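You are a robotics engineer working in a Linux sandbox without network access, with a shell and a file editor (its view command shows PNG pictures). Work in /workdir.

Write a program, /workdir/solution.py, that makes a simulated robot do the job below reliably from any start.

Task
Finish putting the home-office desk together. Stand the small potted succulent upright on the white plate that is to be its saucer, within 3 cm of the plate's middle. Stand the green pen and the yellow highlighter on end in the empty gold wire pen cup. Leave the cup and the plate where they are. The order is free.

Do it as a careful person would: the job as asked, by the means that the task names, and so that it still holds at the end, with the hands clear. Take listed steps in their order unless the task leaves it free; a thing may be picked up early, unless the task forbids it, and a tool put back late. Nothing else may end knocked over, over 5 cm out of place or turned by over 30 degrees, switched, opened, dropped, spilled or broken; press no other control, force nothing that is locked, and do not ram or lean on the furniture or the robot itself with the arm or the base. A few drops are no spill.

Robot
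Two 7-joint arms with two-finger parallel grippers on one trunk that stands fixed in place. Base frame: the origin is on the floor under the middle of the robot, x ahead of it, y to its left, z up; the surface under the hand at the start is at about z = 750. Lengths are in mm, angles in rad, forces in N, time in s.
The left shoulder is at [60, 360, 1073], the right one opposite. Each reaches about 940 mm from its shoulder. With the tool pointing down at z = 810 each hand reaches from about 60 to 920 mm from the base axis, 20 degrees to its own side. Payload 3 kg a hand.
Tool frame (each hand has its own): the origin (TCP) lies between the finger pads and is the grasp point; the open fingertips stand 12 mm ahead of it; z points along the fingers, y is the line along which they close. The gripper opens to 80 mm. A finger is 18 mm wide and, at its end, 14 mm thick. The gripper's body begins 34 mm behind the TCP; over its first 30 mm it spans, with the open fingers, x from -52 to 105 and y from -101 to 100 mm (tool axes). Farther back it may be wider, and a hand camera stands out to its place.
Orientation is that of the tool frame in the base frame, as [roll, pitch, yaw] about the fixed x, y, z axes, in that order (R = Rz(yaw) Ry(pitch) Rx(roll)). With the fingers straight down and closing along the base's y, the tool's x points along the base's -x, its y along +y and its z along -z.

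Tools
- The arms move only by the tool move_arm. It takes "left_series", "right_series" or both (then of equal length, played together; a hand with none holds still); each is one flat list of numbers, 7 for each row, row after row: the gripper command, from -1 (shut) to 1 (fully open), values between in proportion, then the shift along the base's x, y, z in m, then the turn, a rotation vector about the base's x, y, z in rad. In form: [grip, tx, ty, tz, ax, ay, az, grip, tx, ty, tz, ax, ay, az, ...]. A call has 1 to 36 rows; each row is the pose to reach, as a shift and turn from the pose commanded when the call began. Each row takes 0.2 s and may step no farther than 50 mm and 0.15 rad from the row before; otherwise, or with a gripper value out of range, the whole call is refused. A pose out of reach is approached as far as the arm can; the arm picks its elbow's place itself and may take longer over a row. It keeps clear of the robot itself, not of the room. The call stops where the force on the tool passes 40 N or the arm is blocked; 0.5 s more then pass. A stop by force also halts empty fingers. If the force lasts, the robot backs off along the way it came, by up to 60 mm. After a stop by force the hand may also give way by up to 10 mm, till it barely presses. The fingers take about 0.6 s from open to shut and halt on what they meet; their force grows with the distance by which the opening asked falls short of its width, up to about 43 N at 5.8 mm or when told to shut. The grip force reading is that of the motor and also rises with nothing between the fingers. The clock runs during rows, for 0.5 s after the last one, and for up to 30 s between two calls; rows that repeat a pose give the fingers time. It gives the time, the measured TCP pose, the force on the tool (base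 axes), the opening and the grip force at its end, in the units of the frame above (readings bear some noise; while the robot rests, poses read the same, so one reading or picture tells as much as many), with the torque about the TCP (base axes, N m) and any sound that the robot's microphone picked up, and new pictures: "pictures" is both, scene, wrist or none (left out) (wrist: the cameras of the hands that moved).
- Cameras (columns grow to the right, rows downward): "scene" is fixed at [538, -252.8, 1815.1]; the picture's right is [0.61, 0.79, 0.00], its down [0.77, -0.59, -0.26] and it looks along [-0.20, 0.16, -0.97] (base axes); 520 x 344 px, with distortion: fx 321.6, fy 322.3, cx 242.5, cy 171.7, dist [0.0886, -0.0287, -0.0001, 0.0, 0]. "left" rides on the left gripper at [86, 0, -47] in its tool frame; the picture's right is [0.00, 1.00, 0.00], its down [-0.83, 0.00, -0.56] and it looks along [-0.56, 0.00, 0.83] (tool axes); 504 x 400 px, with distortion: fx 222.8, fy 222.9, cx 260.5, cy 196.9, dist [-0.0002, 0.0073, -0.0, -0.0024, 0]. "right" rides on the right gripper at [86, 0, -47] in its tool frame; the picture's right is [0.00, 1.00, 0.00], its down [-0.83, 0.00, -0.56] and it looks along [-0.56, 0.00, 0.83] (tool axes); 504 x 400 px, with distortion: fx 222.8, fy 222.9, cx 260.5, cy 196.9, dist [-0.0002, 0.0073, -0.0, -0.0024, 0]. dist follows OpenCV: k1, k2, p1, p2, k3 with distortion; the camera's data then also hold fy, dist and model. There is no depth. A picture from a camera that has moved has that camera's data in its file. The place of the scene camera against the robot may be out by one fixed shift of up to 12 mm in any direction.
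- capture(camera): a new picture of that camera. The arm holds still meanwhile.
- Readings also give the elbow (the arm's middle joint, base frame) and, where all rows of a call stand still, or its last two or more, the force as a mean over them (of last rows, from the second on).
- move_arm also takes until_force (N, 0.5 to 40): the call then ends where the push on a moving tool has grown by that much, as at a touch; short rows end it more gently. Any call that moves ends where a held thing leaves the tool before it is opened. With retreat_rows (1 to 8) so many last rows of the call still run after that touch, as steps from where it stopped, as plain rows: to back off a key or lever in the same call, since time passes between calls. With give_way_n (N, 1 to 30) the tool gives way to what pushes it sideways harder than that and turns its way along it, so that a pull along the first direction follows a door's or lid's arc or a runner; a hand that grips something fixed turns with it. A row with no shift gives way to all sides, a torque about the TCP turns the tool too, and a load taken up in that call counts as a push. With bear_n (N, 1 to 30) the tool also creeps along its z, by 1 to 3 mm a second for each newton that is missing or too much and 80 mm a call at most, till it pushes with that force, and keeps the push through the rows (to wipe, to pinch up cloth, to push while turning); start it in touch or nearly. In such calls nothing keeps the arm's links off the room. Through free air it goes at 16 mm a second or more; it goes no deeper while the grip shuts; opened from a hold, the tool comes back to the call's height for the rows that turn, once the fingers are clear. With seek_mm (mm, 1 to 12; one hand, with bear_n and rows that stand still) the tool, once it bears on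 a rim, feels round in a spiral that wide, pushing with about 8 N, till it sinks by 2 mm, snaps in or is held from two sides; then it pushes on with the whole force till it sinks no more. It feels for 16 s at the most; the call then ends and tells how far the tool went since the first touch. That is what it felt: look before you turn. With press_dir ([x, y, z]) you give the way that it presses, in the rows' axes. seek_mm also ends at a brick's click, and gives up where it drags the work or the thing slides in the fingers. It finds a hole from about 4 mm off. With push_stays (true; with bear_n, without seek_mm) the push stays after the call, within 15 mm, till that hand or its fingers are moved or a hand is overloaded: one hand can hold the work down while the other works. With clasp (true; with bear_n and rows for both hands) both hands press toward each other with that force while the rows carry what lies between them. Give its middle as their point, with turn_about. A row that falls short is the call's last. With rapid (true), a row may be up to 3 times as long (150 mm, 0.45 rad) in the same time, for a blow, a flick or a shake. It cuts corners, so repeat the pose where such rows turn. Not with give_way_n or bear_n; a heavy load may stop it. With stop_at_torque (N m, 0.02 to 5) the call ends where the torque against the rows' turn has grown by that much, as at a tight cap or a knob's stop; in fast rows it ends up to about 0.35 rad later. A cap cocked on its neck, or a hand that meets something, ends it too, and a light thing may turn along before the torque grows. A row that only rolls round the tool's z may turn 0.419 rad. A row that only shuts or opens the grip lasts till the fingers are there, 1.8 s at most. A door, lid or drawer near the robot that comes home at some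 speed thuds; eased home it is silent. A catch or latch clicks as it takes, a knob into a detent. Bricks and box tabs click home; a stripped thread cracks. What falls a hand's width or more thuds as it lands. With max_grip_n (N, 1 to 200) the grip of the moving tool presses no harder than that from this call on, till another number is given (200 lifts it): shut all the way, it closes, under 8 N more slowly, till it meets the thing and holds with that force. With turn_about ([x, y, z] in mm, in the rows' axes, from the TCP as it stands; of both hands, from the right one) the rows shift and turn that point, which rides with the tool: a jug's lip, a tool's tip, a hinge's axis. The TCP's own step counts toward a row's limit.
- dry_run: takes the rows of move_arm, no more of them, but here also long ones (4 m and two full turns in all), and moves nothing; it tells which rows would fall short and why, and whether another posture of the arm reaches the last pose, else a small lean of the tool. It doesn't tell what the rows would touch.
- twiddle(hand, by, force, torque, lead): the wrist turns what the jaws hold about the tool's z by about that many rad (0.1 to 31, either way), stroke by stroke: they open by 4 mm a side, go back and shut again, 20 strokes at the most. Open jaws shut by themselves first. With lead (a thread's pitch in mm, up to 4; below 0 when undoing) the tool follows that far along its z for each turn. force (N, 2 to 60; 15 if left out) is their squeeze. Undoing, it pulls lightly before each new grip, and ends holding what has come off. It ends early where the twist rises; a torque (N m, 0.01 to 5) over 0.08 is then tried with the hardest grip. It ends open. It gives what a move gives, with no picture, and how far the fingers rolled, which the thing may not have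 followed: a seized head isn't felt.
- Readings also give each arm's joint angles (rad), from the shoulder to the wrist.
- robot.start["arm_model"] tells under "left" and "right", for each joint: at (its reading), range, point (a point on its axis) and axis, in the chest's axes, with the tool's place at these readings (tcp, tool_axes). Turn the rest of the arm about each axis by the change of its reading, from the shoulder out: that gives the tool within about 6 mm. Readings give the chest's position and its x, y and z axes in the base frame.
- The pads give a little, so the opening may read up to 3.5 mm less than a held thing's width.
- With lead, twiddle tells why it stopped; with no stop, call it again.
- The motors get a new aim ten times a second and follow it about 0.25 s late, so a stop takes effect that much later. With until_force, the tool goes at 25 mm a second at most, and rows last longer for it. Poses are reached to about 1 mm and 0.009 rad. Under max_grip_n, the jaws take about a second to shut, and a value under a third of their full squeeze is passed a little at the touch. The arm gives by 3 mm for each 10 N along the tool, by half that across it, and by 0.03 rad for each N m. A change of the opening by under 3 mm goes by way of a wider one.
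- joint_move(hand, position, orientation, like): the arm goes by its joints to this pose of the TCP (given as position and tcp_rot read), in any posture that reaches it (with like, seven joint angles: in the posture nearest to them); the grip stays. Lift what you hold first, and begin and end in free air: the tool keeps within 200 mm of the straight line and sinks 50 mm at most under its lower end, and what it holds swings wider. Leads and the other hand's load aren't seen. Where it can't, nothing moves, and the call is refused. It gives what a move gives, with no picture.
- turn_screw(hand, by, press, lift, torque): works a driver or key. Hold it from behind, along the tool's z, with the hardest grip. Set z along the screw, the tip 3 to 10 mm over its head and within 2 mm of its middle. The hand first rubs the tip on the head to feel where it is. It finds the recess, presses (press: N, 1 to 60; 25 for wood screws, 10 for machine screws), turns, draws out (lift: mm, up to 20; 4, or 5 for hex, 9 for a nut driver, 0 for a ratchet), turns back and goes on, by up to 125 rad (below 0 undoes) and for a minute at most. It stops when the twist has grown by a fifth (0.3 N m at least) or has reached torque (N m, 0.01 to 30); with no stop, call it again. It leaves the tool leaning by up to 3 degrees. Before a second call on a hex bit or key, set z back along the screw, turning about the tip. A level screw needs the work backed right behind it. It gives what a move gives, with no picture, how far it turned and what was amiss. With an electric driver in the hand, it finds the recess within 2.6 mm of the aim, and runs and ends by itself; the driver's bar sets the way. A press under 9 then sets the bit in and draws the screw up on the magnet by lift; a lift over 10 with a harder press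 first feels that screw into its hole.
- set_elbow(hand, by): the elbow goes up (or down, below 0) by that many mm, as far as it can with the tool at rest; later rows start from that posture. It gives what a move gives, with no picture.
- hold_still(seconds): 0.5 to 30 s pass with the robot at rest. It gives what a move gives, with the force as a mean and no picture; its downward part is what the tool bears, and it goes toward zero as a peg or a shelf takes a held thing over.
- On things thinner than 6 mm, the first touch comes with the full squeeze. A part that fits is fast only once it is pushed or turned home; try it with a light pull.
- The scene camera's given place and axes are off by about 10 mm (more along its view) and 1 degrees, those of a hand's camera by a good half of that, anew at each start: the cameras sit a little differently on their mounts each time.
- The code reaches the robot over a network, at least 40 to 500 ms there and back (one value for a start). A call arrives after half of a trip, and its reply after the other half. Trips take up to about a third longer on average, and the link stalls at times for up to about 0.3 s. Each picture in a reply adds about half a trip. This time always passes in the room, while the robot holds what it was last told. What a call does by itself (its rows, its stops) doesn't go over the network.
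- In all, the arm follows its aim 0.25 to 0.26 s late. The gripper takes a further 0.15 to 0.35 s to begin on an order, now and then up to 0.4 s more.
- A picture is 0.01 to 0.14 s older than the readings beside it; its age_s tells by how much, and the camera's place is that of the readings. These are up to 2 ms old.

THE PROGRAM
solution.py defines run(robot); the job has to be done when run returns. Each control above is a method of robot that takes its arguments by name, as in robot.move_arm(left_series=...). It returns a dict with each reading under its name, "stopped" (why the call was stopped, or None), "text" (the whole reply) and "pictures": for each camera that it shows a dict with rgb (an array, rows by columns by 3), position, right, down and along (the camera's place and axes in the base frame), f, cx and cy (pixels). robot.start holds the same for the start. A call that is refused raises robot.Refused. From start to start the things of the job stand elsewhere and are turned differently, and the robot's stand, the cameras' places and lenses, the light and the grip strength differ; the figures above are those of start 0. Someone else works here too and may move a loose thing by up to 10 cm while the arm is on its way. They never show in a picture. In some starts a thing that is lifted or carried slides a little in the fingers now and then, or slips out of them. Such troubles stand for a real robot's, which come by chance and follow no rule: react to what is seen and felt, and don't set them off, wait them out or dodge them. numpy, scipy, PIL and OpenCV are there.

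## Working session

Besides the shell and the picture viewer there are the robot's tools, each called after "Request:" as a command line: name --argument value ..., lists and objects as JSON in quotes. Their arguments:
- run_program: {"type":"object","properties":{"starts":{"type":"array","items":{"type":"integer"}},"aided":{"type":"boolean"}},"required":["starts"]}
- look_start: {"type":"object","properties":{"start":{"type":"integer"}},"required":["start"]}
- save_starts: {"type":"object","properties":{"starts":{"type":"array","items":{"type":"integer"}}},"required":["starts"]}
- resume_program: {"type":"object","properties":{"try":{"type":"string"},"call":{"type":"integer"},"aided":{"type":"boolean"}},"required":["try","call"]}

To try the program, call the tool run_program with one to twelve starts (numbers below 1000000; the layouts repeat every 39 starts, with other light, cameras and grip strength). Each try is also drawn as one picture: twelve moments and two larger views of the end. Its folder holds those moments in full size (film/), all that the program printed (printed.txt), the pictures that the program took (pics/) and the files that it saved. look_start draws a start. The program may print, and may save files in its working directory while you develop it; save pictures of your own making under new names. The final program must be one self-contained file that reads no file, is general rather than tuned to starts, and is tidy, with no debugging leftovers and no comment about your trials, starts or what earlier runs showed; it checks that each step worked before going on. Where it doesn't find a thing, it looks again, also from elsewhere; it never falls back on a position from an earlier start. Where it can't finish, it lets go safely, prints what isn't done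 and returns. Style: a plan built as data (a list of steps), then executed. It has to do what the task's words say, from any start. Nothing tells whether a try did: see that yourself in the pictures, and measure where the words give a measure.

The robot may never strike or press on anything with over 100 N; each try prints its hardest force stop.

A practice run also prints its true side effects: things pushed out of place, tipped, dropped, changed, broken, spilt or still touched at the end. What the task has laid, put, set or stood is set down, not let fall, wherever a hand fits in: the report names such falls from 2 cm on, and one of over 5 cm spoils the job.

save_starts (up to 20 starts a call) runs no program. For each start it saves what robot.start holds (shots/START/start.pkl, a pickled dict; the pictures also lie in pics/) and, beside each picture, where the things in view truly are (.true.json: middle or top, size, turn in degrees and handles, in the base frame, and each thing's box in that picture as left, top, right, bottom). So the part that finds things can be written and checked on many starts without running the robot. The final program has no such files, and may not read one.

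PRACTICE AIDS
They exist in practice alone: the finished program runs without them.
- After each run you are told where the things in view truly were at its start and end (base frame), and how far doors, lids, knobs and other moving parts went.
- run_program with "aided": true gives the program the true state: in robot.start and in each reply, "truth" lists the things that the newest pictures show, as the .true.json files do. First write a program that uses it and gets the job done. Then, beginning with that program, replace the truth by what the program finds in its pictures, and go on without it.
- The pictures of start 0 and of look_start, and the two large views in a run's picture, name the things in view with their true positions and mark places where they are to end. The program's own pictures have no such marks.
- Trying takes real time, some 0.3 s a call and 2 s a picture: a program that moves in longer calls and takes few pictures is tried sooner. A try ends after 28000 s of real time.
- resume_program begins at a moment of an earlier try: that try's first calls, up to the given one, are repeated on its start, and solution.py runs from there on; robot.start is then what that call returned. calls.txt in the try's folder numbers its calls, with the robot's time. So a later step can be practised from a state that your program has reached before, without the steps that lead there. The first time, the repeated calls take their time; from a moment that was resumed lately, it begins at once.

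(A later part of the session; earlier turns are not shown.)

Request:
run_program --starts '[7,3,15,8]' --aided true

```text
start 7: the program ran to its end; ended at 691 s after 219 calls; force stops 0; side effects: none; picture: runs/008_start7/film.png
truly, at the start (base frame, mm): potted succulent middle [503.0, -175.0, 810.0], turned -133.0 degrees; side plate middle [457.0, -495.0, 760.0], turned 158.0 degrees; pen middle [391.0, -22.0, 755.0], turned -57.0 degrees; pen cup top [600.0, 110.0, 753.0], turned -90.0 degrees; highlighter middle [512.0, 46.0, 758.0], turned -78.0 degrees; pen cup middle [600.0, 110.0, 801.0], turned -90.0 degrees; mug middle [720.0, -220.0, 797.0], turned -120.0 degrees; whiteboard eraser middle [710.0, -25.0, 764.0], turned -66.0 degrees; stapler arm middle [766.0, -411.0, 791.0], turned to -0.0 degrees (shut 0.0, open 9.0); mouse middle [760.0, 90.0, 766.0], turned -90.0 degrees
truly, at the end (base frame, mm): potted succulent middle [455.0, -498.0, 816.0], turned -133.0 degrees; side plate middle [457.0, -495.0, 760.0], turned 158.0 degrees; pen middle [601.0, 82.0, 824.0], turned -86.0 degrees; pen cup top [600.0, 110.0, 753.0], turned -90.0 degrees; highlighter middle [598.0, 117.0, 815.0], turned -85.0 degrees; rubber stamp middle [650.0, -750.0, 789.0], turned -55.0 degrees; right desk drawer middle [500.0, -604.0, 654.0], slid to 0.0 (shut 0.0, open 320.0)
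truly, parts that move: stapler arm turns from 0 (shut) to 9 (open) degrees: -0 at the start, -0 to -0 on the way, -0 at the end; number pad clear key slides from 0 (shut) to 2 (open) mm: -0 at the start, -0 to -0 on the way, -0 at the end; right arrow key slides from 0 (shut) to 2 (open) mm: -0 at the start, -0 to -0 on the way, -0 at the end; number pad plus key slides from 0 (shut) to 2 (open) mm: -0 at the start, -0 to -0 on the way, -0 at the end; number pad dot key slides from 0 (shut) to 2 (open) mm: -0 at the start, -0 to -0 on the way, -0 at the end; number pad zero key slides from 0 (shut) to 2 (open) mm: -0 at the start, -0 to -0 on the way, -0 at the end; down arrow key slides from 0 (shut) to 2 (open) mm: -0 at the start, -0 to -0 on the way, -0 at the end; up arrow key slides from 0 (shut) to 2 (open) mm: -0 at the start, -0 to -0 on the way, -0 at the end
60 r n=6 [ 502.3 -174.9  873.     3.1    0. ] err [1.3 0.9 3.2] w 36.8 F [-2.2  0.9 11.3] q [ 0.2   0.15  0.19  2.47 -0.04  0.52  0.42] dq 0.01 stopped in row 6 (right ha
stand the succulent on the plate: right hand: stopped in row 6 (right hand): the held thing left the tool; the commanded pose is now the measured one
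65 r n=8 [ 505.2 -173.1  933.3    3.1   -0. ] err [-3.  -0.9 -9.6] w 79.7 F [-0.3 -0.2  0.5] q [ 0.21  0.04  0.19  2.44 -0.06  0.68  0.45] dq 0.05 the arm fell short
284 r n=27 [ 400.  -600.  1080.     3.1    0. ] err [ 0.8  1.3 -1.4] w 21.7 F [ 0.1 -0.2 -0.2] q [-2.6   0.8   2.16  2.43 -0.67  1.3  -0.06] dq None 
stand the pen in the cup: the green pen is not where it was
stand the pen in the cup: the green pen is not where it was
408 r n=15 [ 400.  -600.  1080.     3.1    0. ] err [-1.   0.4 -0.7] w 79.9 F [-0.6  0.1  1.1] q [-1.22 -0.48  0.55  2.46  0.28  1.11 -0.85] dq None 
stand the pen in the cup: the green pen is not where it was
stand the pen in the cup: the green pen is not where it was
stand the pen in the cup: the green pen is not where it was
stand the pen in the cup: the green pen is not where it was
stand the pen in the cup: the green pen is not where it was
not done: stand the pen in the cup
real 881

start 3: the program ran to its end; ended at 356 s after 126 calls; force stops 0; side effects: none; picture: runs/008_start3/film.png
truly, at the start (base frame, mm): potted succulent middle [530.0, 19.0, 810.0], turned -90.0 degrees; side plate middle [441.0, -280.0, 760.0], turned -13.0 degrees; pen middle [451.0, 39.0, 755.0], turned 96.0 degrees; pen cup top [600.0, 210.0, 753.0], turned -90.0 degrees; highlighter middle [423.0, 369.0, 758.0], turned 47.0 degrees; mug middle [720.0, -120.0, 797.0], turned -120.0 degrees; pen cup middle [600.0, 210.0, 801.0], turned -90.0 degrees; stapler arm middle [766.0, -311.0, 791.0], turned to -0.0 degrees (shut 0.0, open 9.0); stapler middle [765.0, -310.0, 766.0], turned -62.0 degrees; number pad clear key middle [724.0, 341.0, 761.0], slid to -0.0 (shut 0.0, open 2.0); whiteboard eraser middle [710.0, 75.0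, 764.0], turned -66.0 degrees; right arrow key middle [724.0, 406.0, 761.0], slid to -0.0 (shut 0.0, open 2.0); down arrow key middle [724.0, 426.0, 761.0], slid to -0.0 (shut 0.0, open 2.0); number pad dot key middle [745.0, 331.0, 761.0], slid to -0.0 (shut 0.0, open 2.0); number pad plus key middle [745.0, 312.0, 761.0], slid to -0.0 (shut 0.0, open 2.0); number pad zero key middle [745.0, 360.0, 761.0], slid to -0.0 (shut 0.0, open 2.0)
truly, at the end (base frame, mm): potted succulent middle [438.0, -279.0, 816.0], turned -89.0 degrees; side plate middle [441.0, -280.0, 760.0], turned -13.0 degrees; pen middle [612.0, 236.0, 824.0], turned -139.0 degrees; pen cup top [600.0, 210.0, 753.0], turned -90.0 degrees; highlighter middle [599.0, 211.0, 815.0], turned -56.0 degrees; rubber stamp middle [650.0, -650.0, 789.0], turned -55.0 degrees; ink pad middle [675.0, -750.0, 758.0], turned -90.0 degrees
truly, parts that move: stapler arm turns from 0 (shut) to 9 (open) degrees: -0 at the start, -0 to -0 on the way, -0 at the end; number pad clear key slides from 0 (shut) to 2 (open) mm: -0 at the start, -0 to -0 on the way, -0 at the end; right arrow key slides from 0 (shut) to 2 (open) mm: -0 at the start, -0 to -0 on the way, -0 at the end; down arrow key slides from 0 (shut) to 2 (open) mm: -0 at the start, -0 to -0 on the way, -0 at the end; number pad dot key slides from 0 (shut) to 2 (open) mm: -0 at the start, -0 to -0 on the way, -0 at the end; number pad plus key slides from 0 (shut) to 2 (open) mm: -0 at the start, -0 to -0 on the way, -0 at the end; number pad zero key slides from 0 (shut) to 2 (open) mm: -0 at the start, -0 to -0 on the way, -0 at the end; number pad dash key slides from 0 (shut) to 2 (open) mm: -0 at the start, -0 to -0 on the way, -0 at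 the end
stand the succulent on the plate: the succulent has been moved
320 l n=20 [ 400.   600.  1080.     3.1    0. ] err [-0.4 -0.7 -0.6] w 79.9 F [ 1.2 -0.2 -0.2] q [-2.49  0.92  2.1   2.41 -0.77  1.39  0.03] dq None 
stand the pen in the cup: no clear way to take the green pen to the cup
real 467

start 15: the program ran to its end; ended at 315 s after 115 calls; force stops 0; side effects: none; picture: runs/008_start15/film.png
truly, at the start (base frame, mm): potted succulent middle [486.0, -100.0, 810.0], turned -88.0 degrees; side plate middle [346.0, -436.0, 760.0], turned -104.0 degrees; pen middle [316.0, -95.0, 755.0], turned -63.0 degrees; pen cup top [500.0, 110.0, 753.0], turned -90.0 degrees; highlighter middle [531.0, 296.0, 758.0], turned 111.0 degrees; pen cup middle [500.0, 110.0, 801.0], turned -90.0 degrees; number pad plus key middle [644.0, 212.0, 761.0], slid to -0.0 (shut 0.0, open 2.0); mouse middle [660.0, 90.0, 766.0], turned -90.0 degrees; number pad clear key middle [624.0, 241.0, 761.0], slid to -0.0 (shut 0.0, open 2.0); number pad dot key middle [644.0, 231.0, 761.0], slid to -0.0 (shut 0.0, open 2.0); number pad dash key middle [665.0, 212.0, 761.0], slid to -0.0 (shut 0.0, open 2.0); left mouse button middle [690.0, 103.0, 767.0], slid to -0.0 (shut 0.0, open 1.0); number pad three key middle [665.0, 231.0, 761.0], slid to -0.0 (shut 0.0, open 2.0); number pad zero key middle [644.0, 260.0, 761.0], slid to -0.0 (shut 0.0, open 2.0); number pad star key middle [685.0, 212.0, 761.0], slid to -0.0 (shut 0.0, open 2.0); right mouse button middle [690.0, 77.0, 767.0], slid to -0.0 (shut 0.0, open 1.0)
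truly, at the end (base frame, mm): potted succulent middle [346.0, -436.0, 816.0], turned -84.0 degrees; side plate middle [346.0, -436.0, 760.0], turned -104.0 degrees; pen middle [500.0, 139.0, 825.0], turned 81.0 degrees; pen cup top [500.0, 110.0, 753.0], turned -90.0 degrees; highlighter middle [500.0, 109.0, 815.0], turned -85.0 degrees; rubber stamp middle [550.0, -750.0, 789.0], turned -55.0 degrees; notebook middle [620.0, -610.0, 756.0], turned -99.0 degrees; ctrl key middle [624.0, 548.0, 761.0], slid to -0.0 (shut 0.0, open 2.0); alt key middle [624.0, 523.0, 761.0], slid to -0.0 (shut 0.0, open 2.0); shift key middle [644.0, 538.0, 761.0], slid to -0.0 (shut 0.0, open 2.0); z key middle [644.0, 506.0, 761.0], slid to -0.0 (shut 0.0, open 2.0); space key middle [624.0, 458.0, 761.0], slid to -0.0 (shut 0.0, open 2.0); x key middle [644.0, 487.0, 761.0], slid to -0.0 (shut 0.0, open 2.0); caps key middle [665.0, 543.0, 761.0], slid to -0.0 (shut 0.0, open 2.0); right desk drawer middle [400.0, -604.0, 654.0], slid to 0.0 (shut 0.0, open 320.0); a key middle [665.0, 516.0, 761.0], slid to -0.0 (shut 0.0, open 2.0)
truly, parts that move: number pad plus key slides from 0 (shut) to 2 (open) mm: -0 at the start, -0 to -0 on the way, -0 at the end; number pad clear key slides from 0 (shut) to 2 (open) mm: -0 at the start, -0 to -0 on the way, -0 at the end; number pad dot key slides from 0 (shut) to 2 (open) mm: -0 at the start, -0 to -0 on the way, -0 at the end; number pad dash key slides from 0 (shut) to 2 (open) mm: -0 at the start, -0 to -0 on the way, -0 at the end; left mouse button slides from 0 (shut) to 1 (open) mm: -0 at the start, -0 to -0 on the way, -0 at the end; number pad three key slides from 0 (shut) to 2 (open) mm: -0 at the start, -0 to -0 on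 the way, -0 at the end; number pad zero key slides from 0 (shut) to 2 (open) mm: -0 at the start, -0 to -0 on the way, -0 at the end; number pad star key slides from 0 (shut) to 2 (open) mm: -0 at the start, -0 to -0 on the way, -0 at the end
stand the succulent on the plate: the succulent has been moved
real 437

start 8: the program ran to its end; ended at 304 s after 115 calls; force stops 0; side effects: none; picture: runs/008_start8/film.png
truly, at the start (base frame, mm): potted succulent middle [434.0, -160.0, 810.0], turned 104.0 degrees; side plate middle [381.0, -384.0, 760.0], turned -173.0 degrees; pen middle [340.0, 3.0, 755.0], turned 53.0 degrees; pen cup top [500.0, 160.0, 753.0], turned -90.0 degrees; highlighter middle [453.0, 266.0, 758.0], turned -12.0 degrees; mug middle [620.0, -170.0, 797.0], turned -120.0 degrees; left mouse button middle [690.0, 153.0, 767.0], slid to -0.0 (shut 0.0, open 1.0); mouse middle [660.0, 140.0, 766.0], turned -90.0 degrees; stapler arm middle [666.0, -361.0, 791.0], turned to -0.0 degrees (shut 0.0, open 9.0); right mouse button middle [690.0, 127.0, 767.0], slid to -0.0 (shut 0.0, open 1.0); pen cup middle [500.0, 160.0, 801.0], turned -90.0 degrees; number pad plus key middle [644.0, 262.0, 761.0], slid to -0.0 (shut 0.0, open 2.0); number pad dash key middle [665.0, 262.0, 761.0], slid to -0.0 (shut 0.0, open 2.0); number pad star key middle [685.0, 262.0, 761.0], slid to -0.0 (shut 0.0, open 2.0); number pad dot key middle [644.0, 281.0, 761.0], slid to -0.0 (shut 0.0, open 2.0); number pad three key middle [665.0, 281.0, 761.0], slid to -0.0 (shut 0.0, open 2.0)
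truly, at the end (base frame, mm): potted succulent middle [381.0, -383.0, 816.0], turned 104.0 degrees; side plate middle [381.0, -384.0, 760.0], turned -173.0 degrees; pen middle [496.0, 168.0, 808.0], turned 46.0 degrees; pen cup top [500.0, 160.0, 753.0], turned -90.0 degrees; highlighter middle [502.0, 156.0, 815.0], turned 122.0 degrees; rubber stamp middle [550.0, -700.0, 789.0], turned -55.0 degrees; notebook middle [620.0, -560.0, 756.0], turned -99.0 degrees; space key middle [624.0, 508.0, 761.0], slid to -0.0 (shut 0.0, open 2.0); x key middle [644.0, 537.0, 761.0], slid to -0.0 (shut 0.0, open 2.0); c key middle [644.0, 517.0, 761.0], slid to -0.0 (shut 0.0, open 2.0); ink pad middle [575.0, -800.0, 758.0], turned -90.0 degrees; v key middle [644.0, 498.0, 761.0], slid to -0.0 (shut 0.0, open 2.0); s key middle [665.0, 547.0, 761.0], slid to -0.0 (shut 0.0, open 2.0); b key middle [644.0, 478.0, 761.0], slid to -0.0 (shut 0.0, open 2.0); d key middle [665.0, 527.0, 761.0], slid to -0.0 (shut 0.0, open 2.0); print key middle [624.0, 439.0, 761.0], slid to -0.0 (shut 0.0, open 2.0)
truly, parts that move: left mouse button slides from 0 (shut) to 1 (open) mm: -0 at the start, -0 to -0 on the way, -0 at the end; stapler arm turns from 0 (shut) to 9 (open) degrees: -0 at the start, -0 to -0 on the way, -0 at the end; right mouse button slides from 0 (shut) to 1 (open) mm: -0 at the start, -0 to -0 on the way, -0 at the end; number pad plus key slides from 0 (shut) to 2 (open) mm: -0 at the start, -0 to -0 on the way, -0 at the end; number pad dash key slides from 0 (shut) to 2 (open) mm: -0 at the start, -0 to -0 on the way, -0 at the end; number pad star key slides from 0 (shut) to 2 (open) mm: -0 at the start, -0 to -0 on the way, -0 at the end; number pad dot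 key slides from 0 (shut) to 2 (open) mm: -0 at the start, -0 to -0 on the way, -0 at the end; number pad three key slides from 0 (shut) to 2 (open) mm: -0 at the start, -0 to -0 on the way, -0 at the end
150 r n=28 [ 400.  -600.  1080.     3.1    0. ] err [ 2.  -0.5 -0.2] w 28.9 F [0.2 0.  0.7] q [-2.56  0.83  2.13  2.41 -0.7   1.33 -0.04] dq None 
stand the pen in the cup: no clear way to take the green pen to the cup
real 430
```

```bash
cd /workdir; for s in 8 7; do echo == $s; cut -c1-110 runs/008_start$s/det.txt | tr '\n' '|' | sed 's/   score \([0-9.-]*\)|/(\1) /g' | tr '|' '\n' | head -62 | tail -n +6; done
```

```text
== 8
done: stand the succulent on the plate
(0.94) 8 refind yellow highlighter [450.34 266.6    6.09] 1.4
(0.95) 9 refind yellow highlighter [450.77 267.21   6.09] 0.7
(0.94) 10 refind yellow highlighter [450.92 267.26   6.09] 0.2
(0.91) 11 refind yellow highlighter [450.88 267.86   6.09] 0.7
   held [ 1.08  0.41 -1.42 -0.59] 0.89
   held [ 1.12  0.22 -1.61 -0.69] 0.89
(0.36) 14 refind pen cup [499.74 160.24] 3.1
   held [ 0.86  0.23 -3.55  0.28] 0.88
(0.29) 16 refind pen cup [505.5 170.3] 11.6
150 r n=28 [ 400.  -600.  1080.     3.1    0. ] err [ 2.  -0.5 -0.2] w 28.9 F [0.2 0.  0.7] q [-2.56  0.83  2.
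   standing yellow highlighter [497.49 161.15 753.  ] [493.25 161.51 813.85] 0.6
done: stand the highlighter in the cup
(0.82) 21 refind green pen [341.43   4.05   0.91] 6.8
(0.83) 22 refind green pen [341.44   3.49   0.9 ] 1.6
(0.83) 23 refind green pen [341.22   3.12   0.9 ] 0.4
(0.8) 24 refind green pen [341.17   3.19   0.9 ] 0.2
   held [-0.45  0.4  -1.31  0.39] 0.74
   held [-1.    0.94 -3.89  0.36] 0.83
(0.31) 27 refind pen cup [500.34 163.35] 3.1
   held [-0.9   1.41 -4.01  0.05] 0.82
225 l n=39 [518.3 193.6 874.4   1.6  -1.3] err [ 0.8 -0.4  0.2] w 10.5 F [0.6 0.  0.3] q [ 0.33  0.46 -0.38  2
(0.35) 29 refind pen cup [499.87 155.01] 8.4
   standing yellow highlighter [494.1  166.88 753.  ] [498.38 159.72 813.43] 0.59
stand the pen in the cup: no clear way to take the green pen to the cup
   standing yellow highlighter [495.05 164.35 753.  ] [498.58 158.76 813.64] 0.63
   standing green pen [517.05 192.1  753.  ] [488.62 164.33 811.84] 0.68
done: stand the pen in the cup
== 7
65 r n=8 [ 505.2 -173.1  933.3    3.1   -0. ] err [-3.  -0.9 -9.6] w 79.7 F [-0.3 -0.2  0.5] q [ 0.21  0.04  0
(0.77) 7 refind succulent [ 509.43 -166.83] 1.3
(0.7) 8 refind succulent [ 511.43 -165.83] 2.2
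(0.51) 9 refind succulent [ 511.55 -165.66] 0.2
(0.55) 10 refind plate [ 456.35 -497.83] 4.7
117 r n=19 [ 456.4 -497.8  838.     3.1    0. ] err [-0.9 -0.6  9.4] w 69.0 F [-1.4  0.  -3.2] q [-0.17  0.09 
done: stand the succulent on the plate
(0.96) 13 refind yellow highlighter [511.56  47.4    4.93] 1.0
(0.95) 14 refind yellow highlighter [511.66  47.38   4.93] 0.2
(0.95) 15 refind yellow highlighter [512.27  47.38   4.92] 1.4
(0.92) 16 refind yellow highlighter [512.26  47.21   4.91] 0.3
   held [ 0.01 -0.58 -0.79 -0.12] 0.87
   held [ 0.52 -0.91 -2.41  0.07] 0.87
(0.28) 19 refind pen cup [600.05 115.1 ] 10.4
   held [ 0.33 -0.8  -2.83 -0.04] 0.8
(0.46) 21 refind pen cup [600.58 105.13] 10.0
   standing yellow highlighter [599.29 119.34 753.  ] [606.19 132.29 812.21] 0.57
done: stand the highlighter in the cup
(0.84) 26 refind green pen [390.64 -21.59   5.3 ] 3.2
(0.85) 27 refind green pen [391.8  -21.31   5.3 ] 1.3
(0.84) 28 refind green pen [392.36 -21.4    5.31] 0.7
(0.8) 29 refind green pen [392.5  -21.42   5.31] 0.3
   held [-0.46  0.37  0.21  0.48] 0.77
   held [0.62 0.17 1.19 0.06] 0.78
(0.38) 32 refind pen cup [600.06 107.83] 2.1
   held [ 0.48 -0.71 -2.92  1.38] 0.64
274 r n=39 [600.1  77.  869.6   4.7  -1.2] err [-0.1 -0.1  1.6] w 7.9 F [-0.1  0.   0.3] q [-0.52  1.4   1.22 
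(0.45) 34 refind pen cup [599.52 112.73] 4.9
284 r n=27 [ 400.  -600.  1080.     3.1    0. ] err [ 0.8  1.3 -1.4] w 21.7 F [ 0.1 -0.2 -0.2] q [-2.6   0.8  
   standing yellow highlighter [592.7  118.31 753.  ] [594.79 114.22 813.83] 0.56
(0.15) 39 refind green pen [629.15  45.89   5.27] inf
stand the pen in the cup: the green pen is not where it was
   standing yellow highlighter [603.9   82.09 753.  ] [596.37 102.78 809.89] 0.58
(0.16) 44 refind green pen [626.17  51.65   5.29] inf
stand the pen in the cup: the green pen is not where it was
408 r n=15 [ 400.  -600.  1080.     3.1    0. ] err [-1.   0.4 -0.7] w 79.9 F [-0.6  0.1  1.1] q [-1.22 -0.48 
   standing yellow highlighter [598.69 118.39 753.  ] [605.79 131.91 812.06] 0.57
(0.22) 49 refind green pen [630.09  44.98   5.28] inf
stand the pen in the cup: the green pen is not where it was
   standing yellow highlighter [593.35 116.59 753.  ] [595.06 113.82 813.91] 0.54
(0.13) 54 refind green pen [626.51  52.21   5.28] inf
stand the pen in the cup: the green pen is not where it was
   standing yellow highlighter [593.55 117.86 753.  ] [595.1  113.57 813.83] 0.57
(0.12) 59 refind green pen [629.94  46.57   5.29] inf
stand the pen in the cup: the green pen is not where it was
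   standing yellow highlighter [603.94 119.3  753.  ] [607.14 131.98 812.58] 0.56
(0.11) 64 refind green pen [628.42  47.25   5.28] inf
stand the pen in the cup: the green pen is not where it was
   standing yellow highlighter [593.18 118.57 753.  ] [594.77 114.34 813.83] 0.54
(0.01) 69 refind green pen [627.27  50.31   5.28] inf
stand the pen in the cup: the green pen is not where it was
   standing yellow highlighter [626.33 128.11 753.  ] [613.83 107.37 808.99] 0.59
not done: stand the pen in the cup
```

```bash
cd /workdir && ls && wc -l src/*.py && cat src/a_head.py src/b_view.py
```

```text
ba.pkl
ba.py
build.py
dev.py
devtail.py
kin0.py
lib0.py
mos.py
pics
runs
shift.pkl
shots
show.py
solution.py
src
start0
sum.py
t0.py
t1.py
t2.py
t3.py
t4.py
t_cal.py
   40 src/a_head.py
  122 src/b_view.py
  184 src/c_find.py
  116 src/d_arm.py
  235 src/e_hand.py
  221 src/f_steps.py
   46 src/g_plan.py
  964 total
import itertools
from dataclasses import dataclass

import cv2
import numpy as np
from scipy.optimize import minimize
from scipy.spatial.transform import Rotation

DESK = 750.0
UP = np.array([0.0, 0.0, 1.0])


def unit(angle):
    return np.array([np.cos(angle), np.sin(angle)])


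def lift(xy, height):
    """The points so high over these places on the desk."""
    return np.concatenate([xy, np.full(np.shape(xy)[:-1] + (1,), DESK + height)], axis=-1)


def wrap(angle):
    return (angle + np.pi) % (2 * np.pi) - np.pi


PAD_CORNERS = [(8.8, 1.2, 9.3), (8.8, 9.8, 9.3), (8.8, 9.4, -5.8),
               (-8.8, 8.4, -6.1), (-8.8, 0.3, -6.1), (-8.8, 0.3, -1.0)]
FINGER_OUTLINE = [(0, 11), (13, 11), (22, -10), (34, -34), (10, -34), (0, -10)]
HAND_BODY = np.array([*itertools.product((-32, 0, 32), np.linspace(-101, 101, 19), (-34, -52, -70, -90)),  # palm
                      *itertools.product((-52, 45), (-45, -22, 0, 22, 45), (-44, -70, -100, -130)),  # wrist
                      *itertools.product((50, 68, 86, 105), (-22, 0, 22), (-38, -62))], float)  # camera
WRIST = np.array([(0, 0, -170), (0, 0, -210)], float)

OPEN = 80.0
TRAVEL = 1010.0
PARK = (400, 600, 1080, np.pi, 0)
VIEWPOINTS = [(520, 235, 1080, np.pi, 0.45), (500, 220, 1020, np.pi - 0.6, 0.3), (470, 20, 1060, np.pi, 0.3),
              (480, 420, 1060, np.pi, 0.3), (580, 120, 1080, np.pi, 0.1), (420, 200, 1040, np.pi, -0.1)]
CUP_INSIDE = 38.0
CUP_FLOOR = 3.0


# ---------------------------------------------------------------- pictures

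def sample(image, uv):
    """The image's values at pixel places of any shape; 0 outside of it."""
    flat = uv.reshape(-1, 2).astype(np.float32)
    padded = np.zeros((-(-len(flat) // 1024) * 1024, 2), np.float32)
    padded[:len(flat)] = flat
    values = cv2.remap(image, padded.reshape(-1, 1024, 2), None, cv2.INTER_LINEAR)
    return values.reshape(len(padded), -1)[:len(flat)].reshape(uv.shape[:-1] + image.shape[2:])


def gradient(image, sigma):
    smooth = cv2.GaussianBlur(image, (0, 0), sigma)
    return np.dstack(np.gradient(smooth)[::-1])


def climb(score, start, steps):
    """The nearest peak of a score, and its height."""
    simplex = np.vstack([start, start + np.diag(steps)])
    result = minimize(lambda x: -score(x), start, method="Nelder-Mead",
                      options=dict(initial_simplex=simplex, xatol=0.02, fatol=1e-4))
    return result.x, -result.fun


def roll_matrix(degrees):
    c, s = unit(np.radians(degrees))
    return np.array([[c, -s, 0], [s, c, 0], [0, 0, 1]])


class View:
    """A picture with its camera; `error` corrects the camera's place (in its own axes) and roll."""

    def __init__(self, picture, error=np.zeros(4)):
        axes = np.column_stack([picture[k] for k in ("right", "down", "along")])
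        self.place = np.asarray(picture["position"], float) + axes @ error[:3]
        self.axes = axes @ roll_matrix(error[3])
        self.focal = np.array([picture["f"], picture.get("fy", picture["f"])])
        self.middle = np.array([picture["cx"], picture["cy"]])
        self.dist = np.asarray(picture.get("dist", np.zeros(5)), float)
        rgb = np.asarray(picture["rgb"], np.float32)
        grey = rgb.mean(axis=2)
        desk = np.median(rgb[grey >= np.percentile(grey, 60)], axis=0)
        red, green, blue = np.log(rgb / desk + 0.08).transpose(2, 0, 1)
        self.light = (red + green + blue) / 3
        self.green = green - red
        self.yellow = np.minimum(red, green) - blue
        self.leaf = cv2.GaussianBlur(green - (red + blue) / 2, (0, 0), 0.8)
        self.lemon = np.maximum(self.yellow + 2.7 * np.minimum(self.green, 0), 0)
        self.dark = -self.light
        self.inside = np.ones_like(grey)

    def hide(self, points):
        """Leaves what lies behind the hull of these points out of what counts as seen."""
        cv2.fillConvexPoly(self.inside, cv2.convexHull(self.project(points).astype(np.int32)), 0)

    def hide_hand(self, place, axes, width):
        parts = [[(x, side * (width / 2 + y), z) for x in (-10, 10) for y, z in FINGER_OUTLINE] for side in (1, -1)]
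        for part in parts + [list(itertools.product([30], (-100, 100), (-36, -50)))]:
            self.hide(np.array(part) @ axes.T + place)

    def pixels(self, local):
        """Where points given in the camera's axes show."""
        depth = local[..., 2]
        x, y = np.moveaxis(np.clip(local[..., :2] / np.maximum(depth, 1)[..., None], -1.6, 1.6), -1, 0)
        k1, k2, p1, p2, k3 = self.dist
        r2 = x * x + y * y
        radial = 1 + r2 * (k1 + r2 * (k2 + r2 * k3))
        bent = np.stack([x * radial + 2 * p1 * x * y + p2 * (r2 + 2 * x * x),
                         y * radial + 2 * p2 * x * y + p1 * (r2 + 2 * y * y)], axis=-1)
        return np.where(depth[..., None] > 1, bent * self.focal + self.middle, -99.0)

    def project(self, points):
        return self.pixels((points - self.place) @ self.axes)

    def read(self, image, xy, height):
        """The image's values at these places, so high over the desk."""
        return sample(image, self.project(lift(xy, height)))


def pad_outline(width):
    """Points on the outline of the two dark finger pads, and the way it runs there (tool axes)."""
    corners = np.array(PAD_CORNERS, float) + [0, width / 2, 0]
    points, ways = [], []
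    for side in (1, -1):
        for a, b in itertools.pairwise(corners * [1, side, 1]):
            points += list(np.linspace(a, b, 10)[2:-2])
            ways += [side * (b - a)] * 6
    return np.array(points), np.array(ways)


def camera_error(shots):
    """How far a hand camera sits off its given place and roll, from where it shows its finger pads.

    Each shot is a picture with the tool's place, its axes and the opening. Also gives the fit (0..1).
    """
    fits = []
    for picture, place, axes, width in shots:
        view = View(picture)
        points, ways = pad_outline(width)
        local = (points @ axes.T + place - view.place) @ view.axes
        run = view.pixels(local + 0.01 * ways @ axes.T @ view.axes) - view.pixels(local)
        outward = run[:, ::-1] * [1, -1] / np.linalg.norm(run, axis=1)[:, None]
        fits.append((view, local, outward, {blur: gradient(view.light, blur) * blur for blur in (1, 2)}))

    def fit(shot, shift, roll, blur):
        view, local, outward, slopes = shot
        slope = sample(slopes[blur], view.pixels((local - shift) @ roll_matrix(roll)))
        return np.tanh(4 * (slope * outward).sum(-1)).mean(-1)

    across, along = np.arange(-20, 20.1, 1.25), np.arange(-30, 30.1, 2.0)
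    shifts = np.stack(np.meshgrid(across, across, along), -1).reshape(-1, 1, 3)
    guess = np.append(shifts[np.argmax(sum(fit(shot, shifts, 0, 2) for shot in fits))], 0)
    errors = []
    for shot in fits:
        error = guess
        for blur in (2, 1):
            error, score = climb(lambda e: fit(shot, e[:3], e[3], blur), error, [0.6, 0.6, 1, 0.5])
        errors.append(np.append(error, score))
    errors = np.median(errors, axis=0)
    return errors[:4], errors[4]
```

```bash
cd /workdir && cat src/c_find.py
```

```text
# ---------------------------------------------------------------- finding things

MAP_STEP = 2.5
MAP = np.stack(np.meshgrid(np.arange(150, 850, MAP_STEP), np.arange(-650, 650, MAP_STEP), indexing="ij"), -1)


def patch(reach, step):
    ticks = np.arange(-reach, reach + step / 2, step)
    return np.stack(np.meshgrid(ticks, ticks, indexing="ij"), -1)


def peaks(view, image, height, shapes, count=5):
    """The places on the desk where the image looks most like one of the shapes, each with that shape's index."""
    flat = view.read(image * view.inside, MAP, height)
    answers = np.array([cv2.filter2D(flat, -1, np.float32(shape)) for shape in shapes])
    best = answers.max(axis=0)
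    tops = np.argwhere(best == cv2.dilate(best, np.ones((17, 17))))
    tops = tops[np.argsort(-best[tuple(tops.T)])[:count]]
    return [(MAP[i, j], answers[:, i, j].argmax()) for i, j in tops]


def contrast(inner, outer):
    """A shape that measures a region against its surroundings."""
    return inner / inner.sum() - (outer & ~inner) / (outer & ~inner).sum()


@dataclass(eq=False)
class Round:
    """A round thing, told by a blot of colour and by circles: (image, radius, height, taps, weights)."""
    name: str
    radius: float
    height: float
    blot: tuple
    circles: tuple
    sure: float
    widths: tuple = ()

    def score(self, view, xy):
        ways = unit(np.linspace(0, 2 * np.pi, 72, endpoint=False)).T
        total = 0
        for image, radius, height, taps, weights in self.circles:
            places = xy[..., None, None, :] + ways[:, None] * (radius + np.array(taps))[:, None]
            uv = view.project(lift(places, height))
            signal = np.tanh(sample(getattr(view, image), uv) @ weights)
            seen = sample(view.inside, uv).min(axis=-1)
            total = total + (signal * seen).mean(axis=-1) / np.maximum(seen.mean(axis=-1), 0.7)
        return total / len(self.circles)

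    def outline(self, xy):
        return lift(xy + self.radius * unit(np.linspace(0, 2 * np.pi, 24)).T, self.height / 2)

    def fit(self, view, xy):
        places = xy + patch(16, 2).reshape(-1, 2)
        return climb(lambda p: self.score(view, p), places[self.score(view, places).argmax()], [1, 1])

    def search(self, view):
        image, limit, radius, height = self.blot
        distance = np.linalg.norm(patch(radius + 20, MAP_STEP), axis=-1)
        shape = contrast(distance < radius, distance < radius + 20)
        blots = peaks(view, np.clip(getattr(view, image), -limit, limit), height, [shape])
        return [self.fit(view, xy) for xy, _ in blots]


@dataclass(eq=False)
class Stick:
    """A pen, told by its bands: for each image, the stretches from its middle where that image is high."""
    name: str
    length: float
    radius: float
    bands: tuple
    sure: float
    grips: tuple
    tilt: float

    @property
    def widths(self):
        return 2 * self.radius - 5, 2 * self.radius + 5

    @staticmethod
    def within(stations, stretches):
        return np.any([(stations > a) & (stations < b) for a, b in stretches], axis=0)

    def score(self, view, middle, way, step=1.5, bands=None):
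        """How well the picture shows it with this middle and direction (0..1)."""
        stations = np.arange(-self.length / 2 - 10, self.length / 2 + 10, step)
        across = np.array([-2.2, -1.4, -0.65, 0, 0.65, 1.4, 2.2])
        side = np.cross(way, middle - view.place)
        side *= self.radius / np.linalg.norm(side, axis=-1, keepdims=True)
        skin = np.array([(1, s, a, np.sqrt(max(1 - a * a, 0))) for s in stations for a in across])
        uv = view.project(skin @ np.stack([middle, way, side, np.cross(way, side)], axis=-2))
        seen = sample(view.inside, uv)
        total = 0
        for image, stretches in self.bands[:bands]:
            model = np.outer(self.within(stations, stretches), abs(across) < 1).ravel()
            values = sample(getattr(view, image), uv)
            values = (values - ((values * seen).sum(-1) / (seen.sum(-1) + 1))[..., None]) * seen
            total += (values * model).mean(-1) / model.std() / np.sqrt((values ** 2).mean(-1) + 0.05 ** 2)
        return total / len(self.bands[:bands])

    def outline(self, pose):
        return lift(pose[:2] + np.outer(np.linspace(-0.5, 0.5, 24) * self.length, unit(pose[2])), self.radius)

    def fit(self, view, pose):
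        def lying(p):
            return self.score(view, lift(p[:2], self.radius), np.append(unit(p[2] / 60), 0))
        best, score = climb(lying, pose * [1, 1, 60], [3, 3, 3])
        return best / [1, 1, 60], score

    def search(self, view):
        image, stretches = self.bands[0]
        headings = np.linspace(0, 2 * np.pi, 48, endpoint=False)
        offsets = patch(MAP_STEP * 32, MAP_STEP)
        shapes = []
        for heading in headings:
            along, aside = offsets @ unit(heading), abs(offsets @ unit(heading + np.pi / 2))
            shapes.append(contrast(self.within(along, stretches) & (aside < self.radius),
                                   (abs(along) < self.length / 2 + 8) & (aside < self.radius + 8)))
        found = []
        for xy, k in peaks(view, np.clip(getattr(view, image), 0, 0.6), self.radius, shapes, 4):
            coloured = (stretches[0][0] + stretches[-1][1]) * unit(headings[k])
            found += [self.fit(view, np.append(xy, headings[k])),
                      self.fit(view, np.append(xy + coloured, headings[k] + np.pi))]
        return found


def standing(views, stick, cup):
    """The foot and the top of a stick that stands in the cup, and how well the views show it so."""
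    def ends(p):
        foot, at_rim = lift(cup + p[..., :2], CUP_FLOOR), lift(cup + p[..., 2:], CUP.height)
        return foot, (at_rim - foot) / np.linalg.norm(at_rim - foot, axis=-1, keepdims=True)

    def score(p, sign, step):
        foot, way = ends(p)
        outside = np.maximum(np.linalg.norm(p.reshape(*p.shape[:-1], 2, 2), axis=-1) + stick.radius - 42, 0).sum(-1)
        return np.mean([stick.score(view, foot + way * stick.length / 2, sign * way, step, bands=1)
                        for view in views], axis=0) - outside / 50

    feet, rims = (grid[np.linalg.norm(grid, axis=-1) < 36] for grid in (patch(30, 12), patch(36, 6)))
    tries = np.array([np.append(foot, rim) for foot in feet for rim in rims])
    best, fit = max((climb(lambda p: score(p, sign, 2), tries[k], [4, 4, 3, 3]) for sign in (1, -1)
                     for k in np.argsort(-score(tries, sign, 9))[:2]), key=lambda found: found[1])
    foot, way = ends(best)
    return np.array([foot, foot + way * stick.length]), fit


def held(view, stick, frame, ends):
    """The ends of a held stick in the tool's axes, as it may have slid or swung from these; and the fit."""
    place, axes, _ = frame

    def moved(p):
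        turn = Rotation.from_rotvec([0, p[2] / 100, 0]).as_matrix()
        way = (ends[1] - ends[0]) / stick.length
        return (ends + p[0] * way + p[1] * np.cross(way, [0, 1, 0])) @ turn.T + [0, p[3], 0]

    def score(p):
        a, b = moved(p) @ axes.T + place
        return stick.score(view, (a + b) / 2, (b - a) / stick.length, step=1) - (p[1] / 25) ** 2 - abs(p[2]) / 1000

    tries = [np.array([slide, 0, swing, 0.0]) for slide in range(-24, 25, 4) for swing in range(-60, 61, 10)]
    best, fit = climb(score, max(tries, key=score), [2, 1, 4, 0.5])
    print('   held', best, round(fit, 2))
    return moved(best * [1, 1, 1, 0]), fit


def spot(view, thing):
    """Where the thing lies in this view and how well it shows; None unless it shows well and nearly whole."""
    place, score = max(thing.search(view), key=lambda found: found[1])
    whole = sample(view.inside, view.project(thing.outline(place))).mean() > 0.7
    return (place, score) if whole and score > thing.sure else None


SUCCULENT = Round("succulent", 42, 120, ("green", 0.12, 38, 90),
                  (("light", 36, 74, (-1.5, 1.5), (-1.5, 1.5)), ("light", 36, 88, (-14, 14), (-1, 1)),
                   ("green", 36, 88, (-26, -14, 16), (5, 5, -10))), 0.5, (60, 76))
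PLATE = Round("plate", 99, 20, ("leaf", 0.025, 99, 19),
              (("leaf", 99, 19, (-14, -8, 8, 14), (20, 20, -20, -20)), ("light", 99, 19, (-2, 2), (6, -6))), 0.42)
CUP = Round("pen cup", 43, 103, ("yellow", 0.9, 37, 3),
            (("yellow", 41.5, 101.5, (-4, 0, 4), (-2, 4, -2)), ("yellow", 37, 3, (-5, 7), (3, -3))), 0.33)
PEN = Stick("green pen", 142, 4.8, (("green", ((-61, -14), (-11, 20.5))), ("dark", ((-61, 58),))), 0.62, (-51, 47), 0.3)
HIGHLIGHTER = Stick("yellow highlighter", 122, 8.3, [(image, ((-52, 16.5), (20.5, 61))) for image in ("lemon", "yellow")], 0.8, (-50, 50), 0.5)
STICKS = (HIGHLIGHTER, PEN)
THINGS = (SUCCULENT, PLATE, CUP, *STICKS)
```

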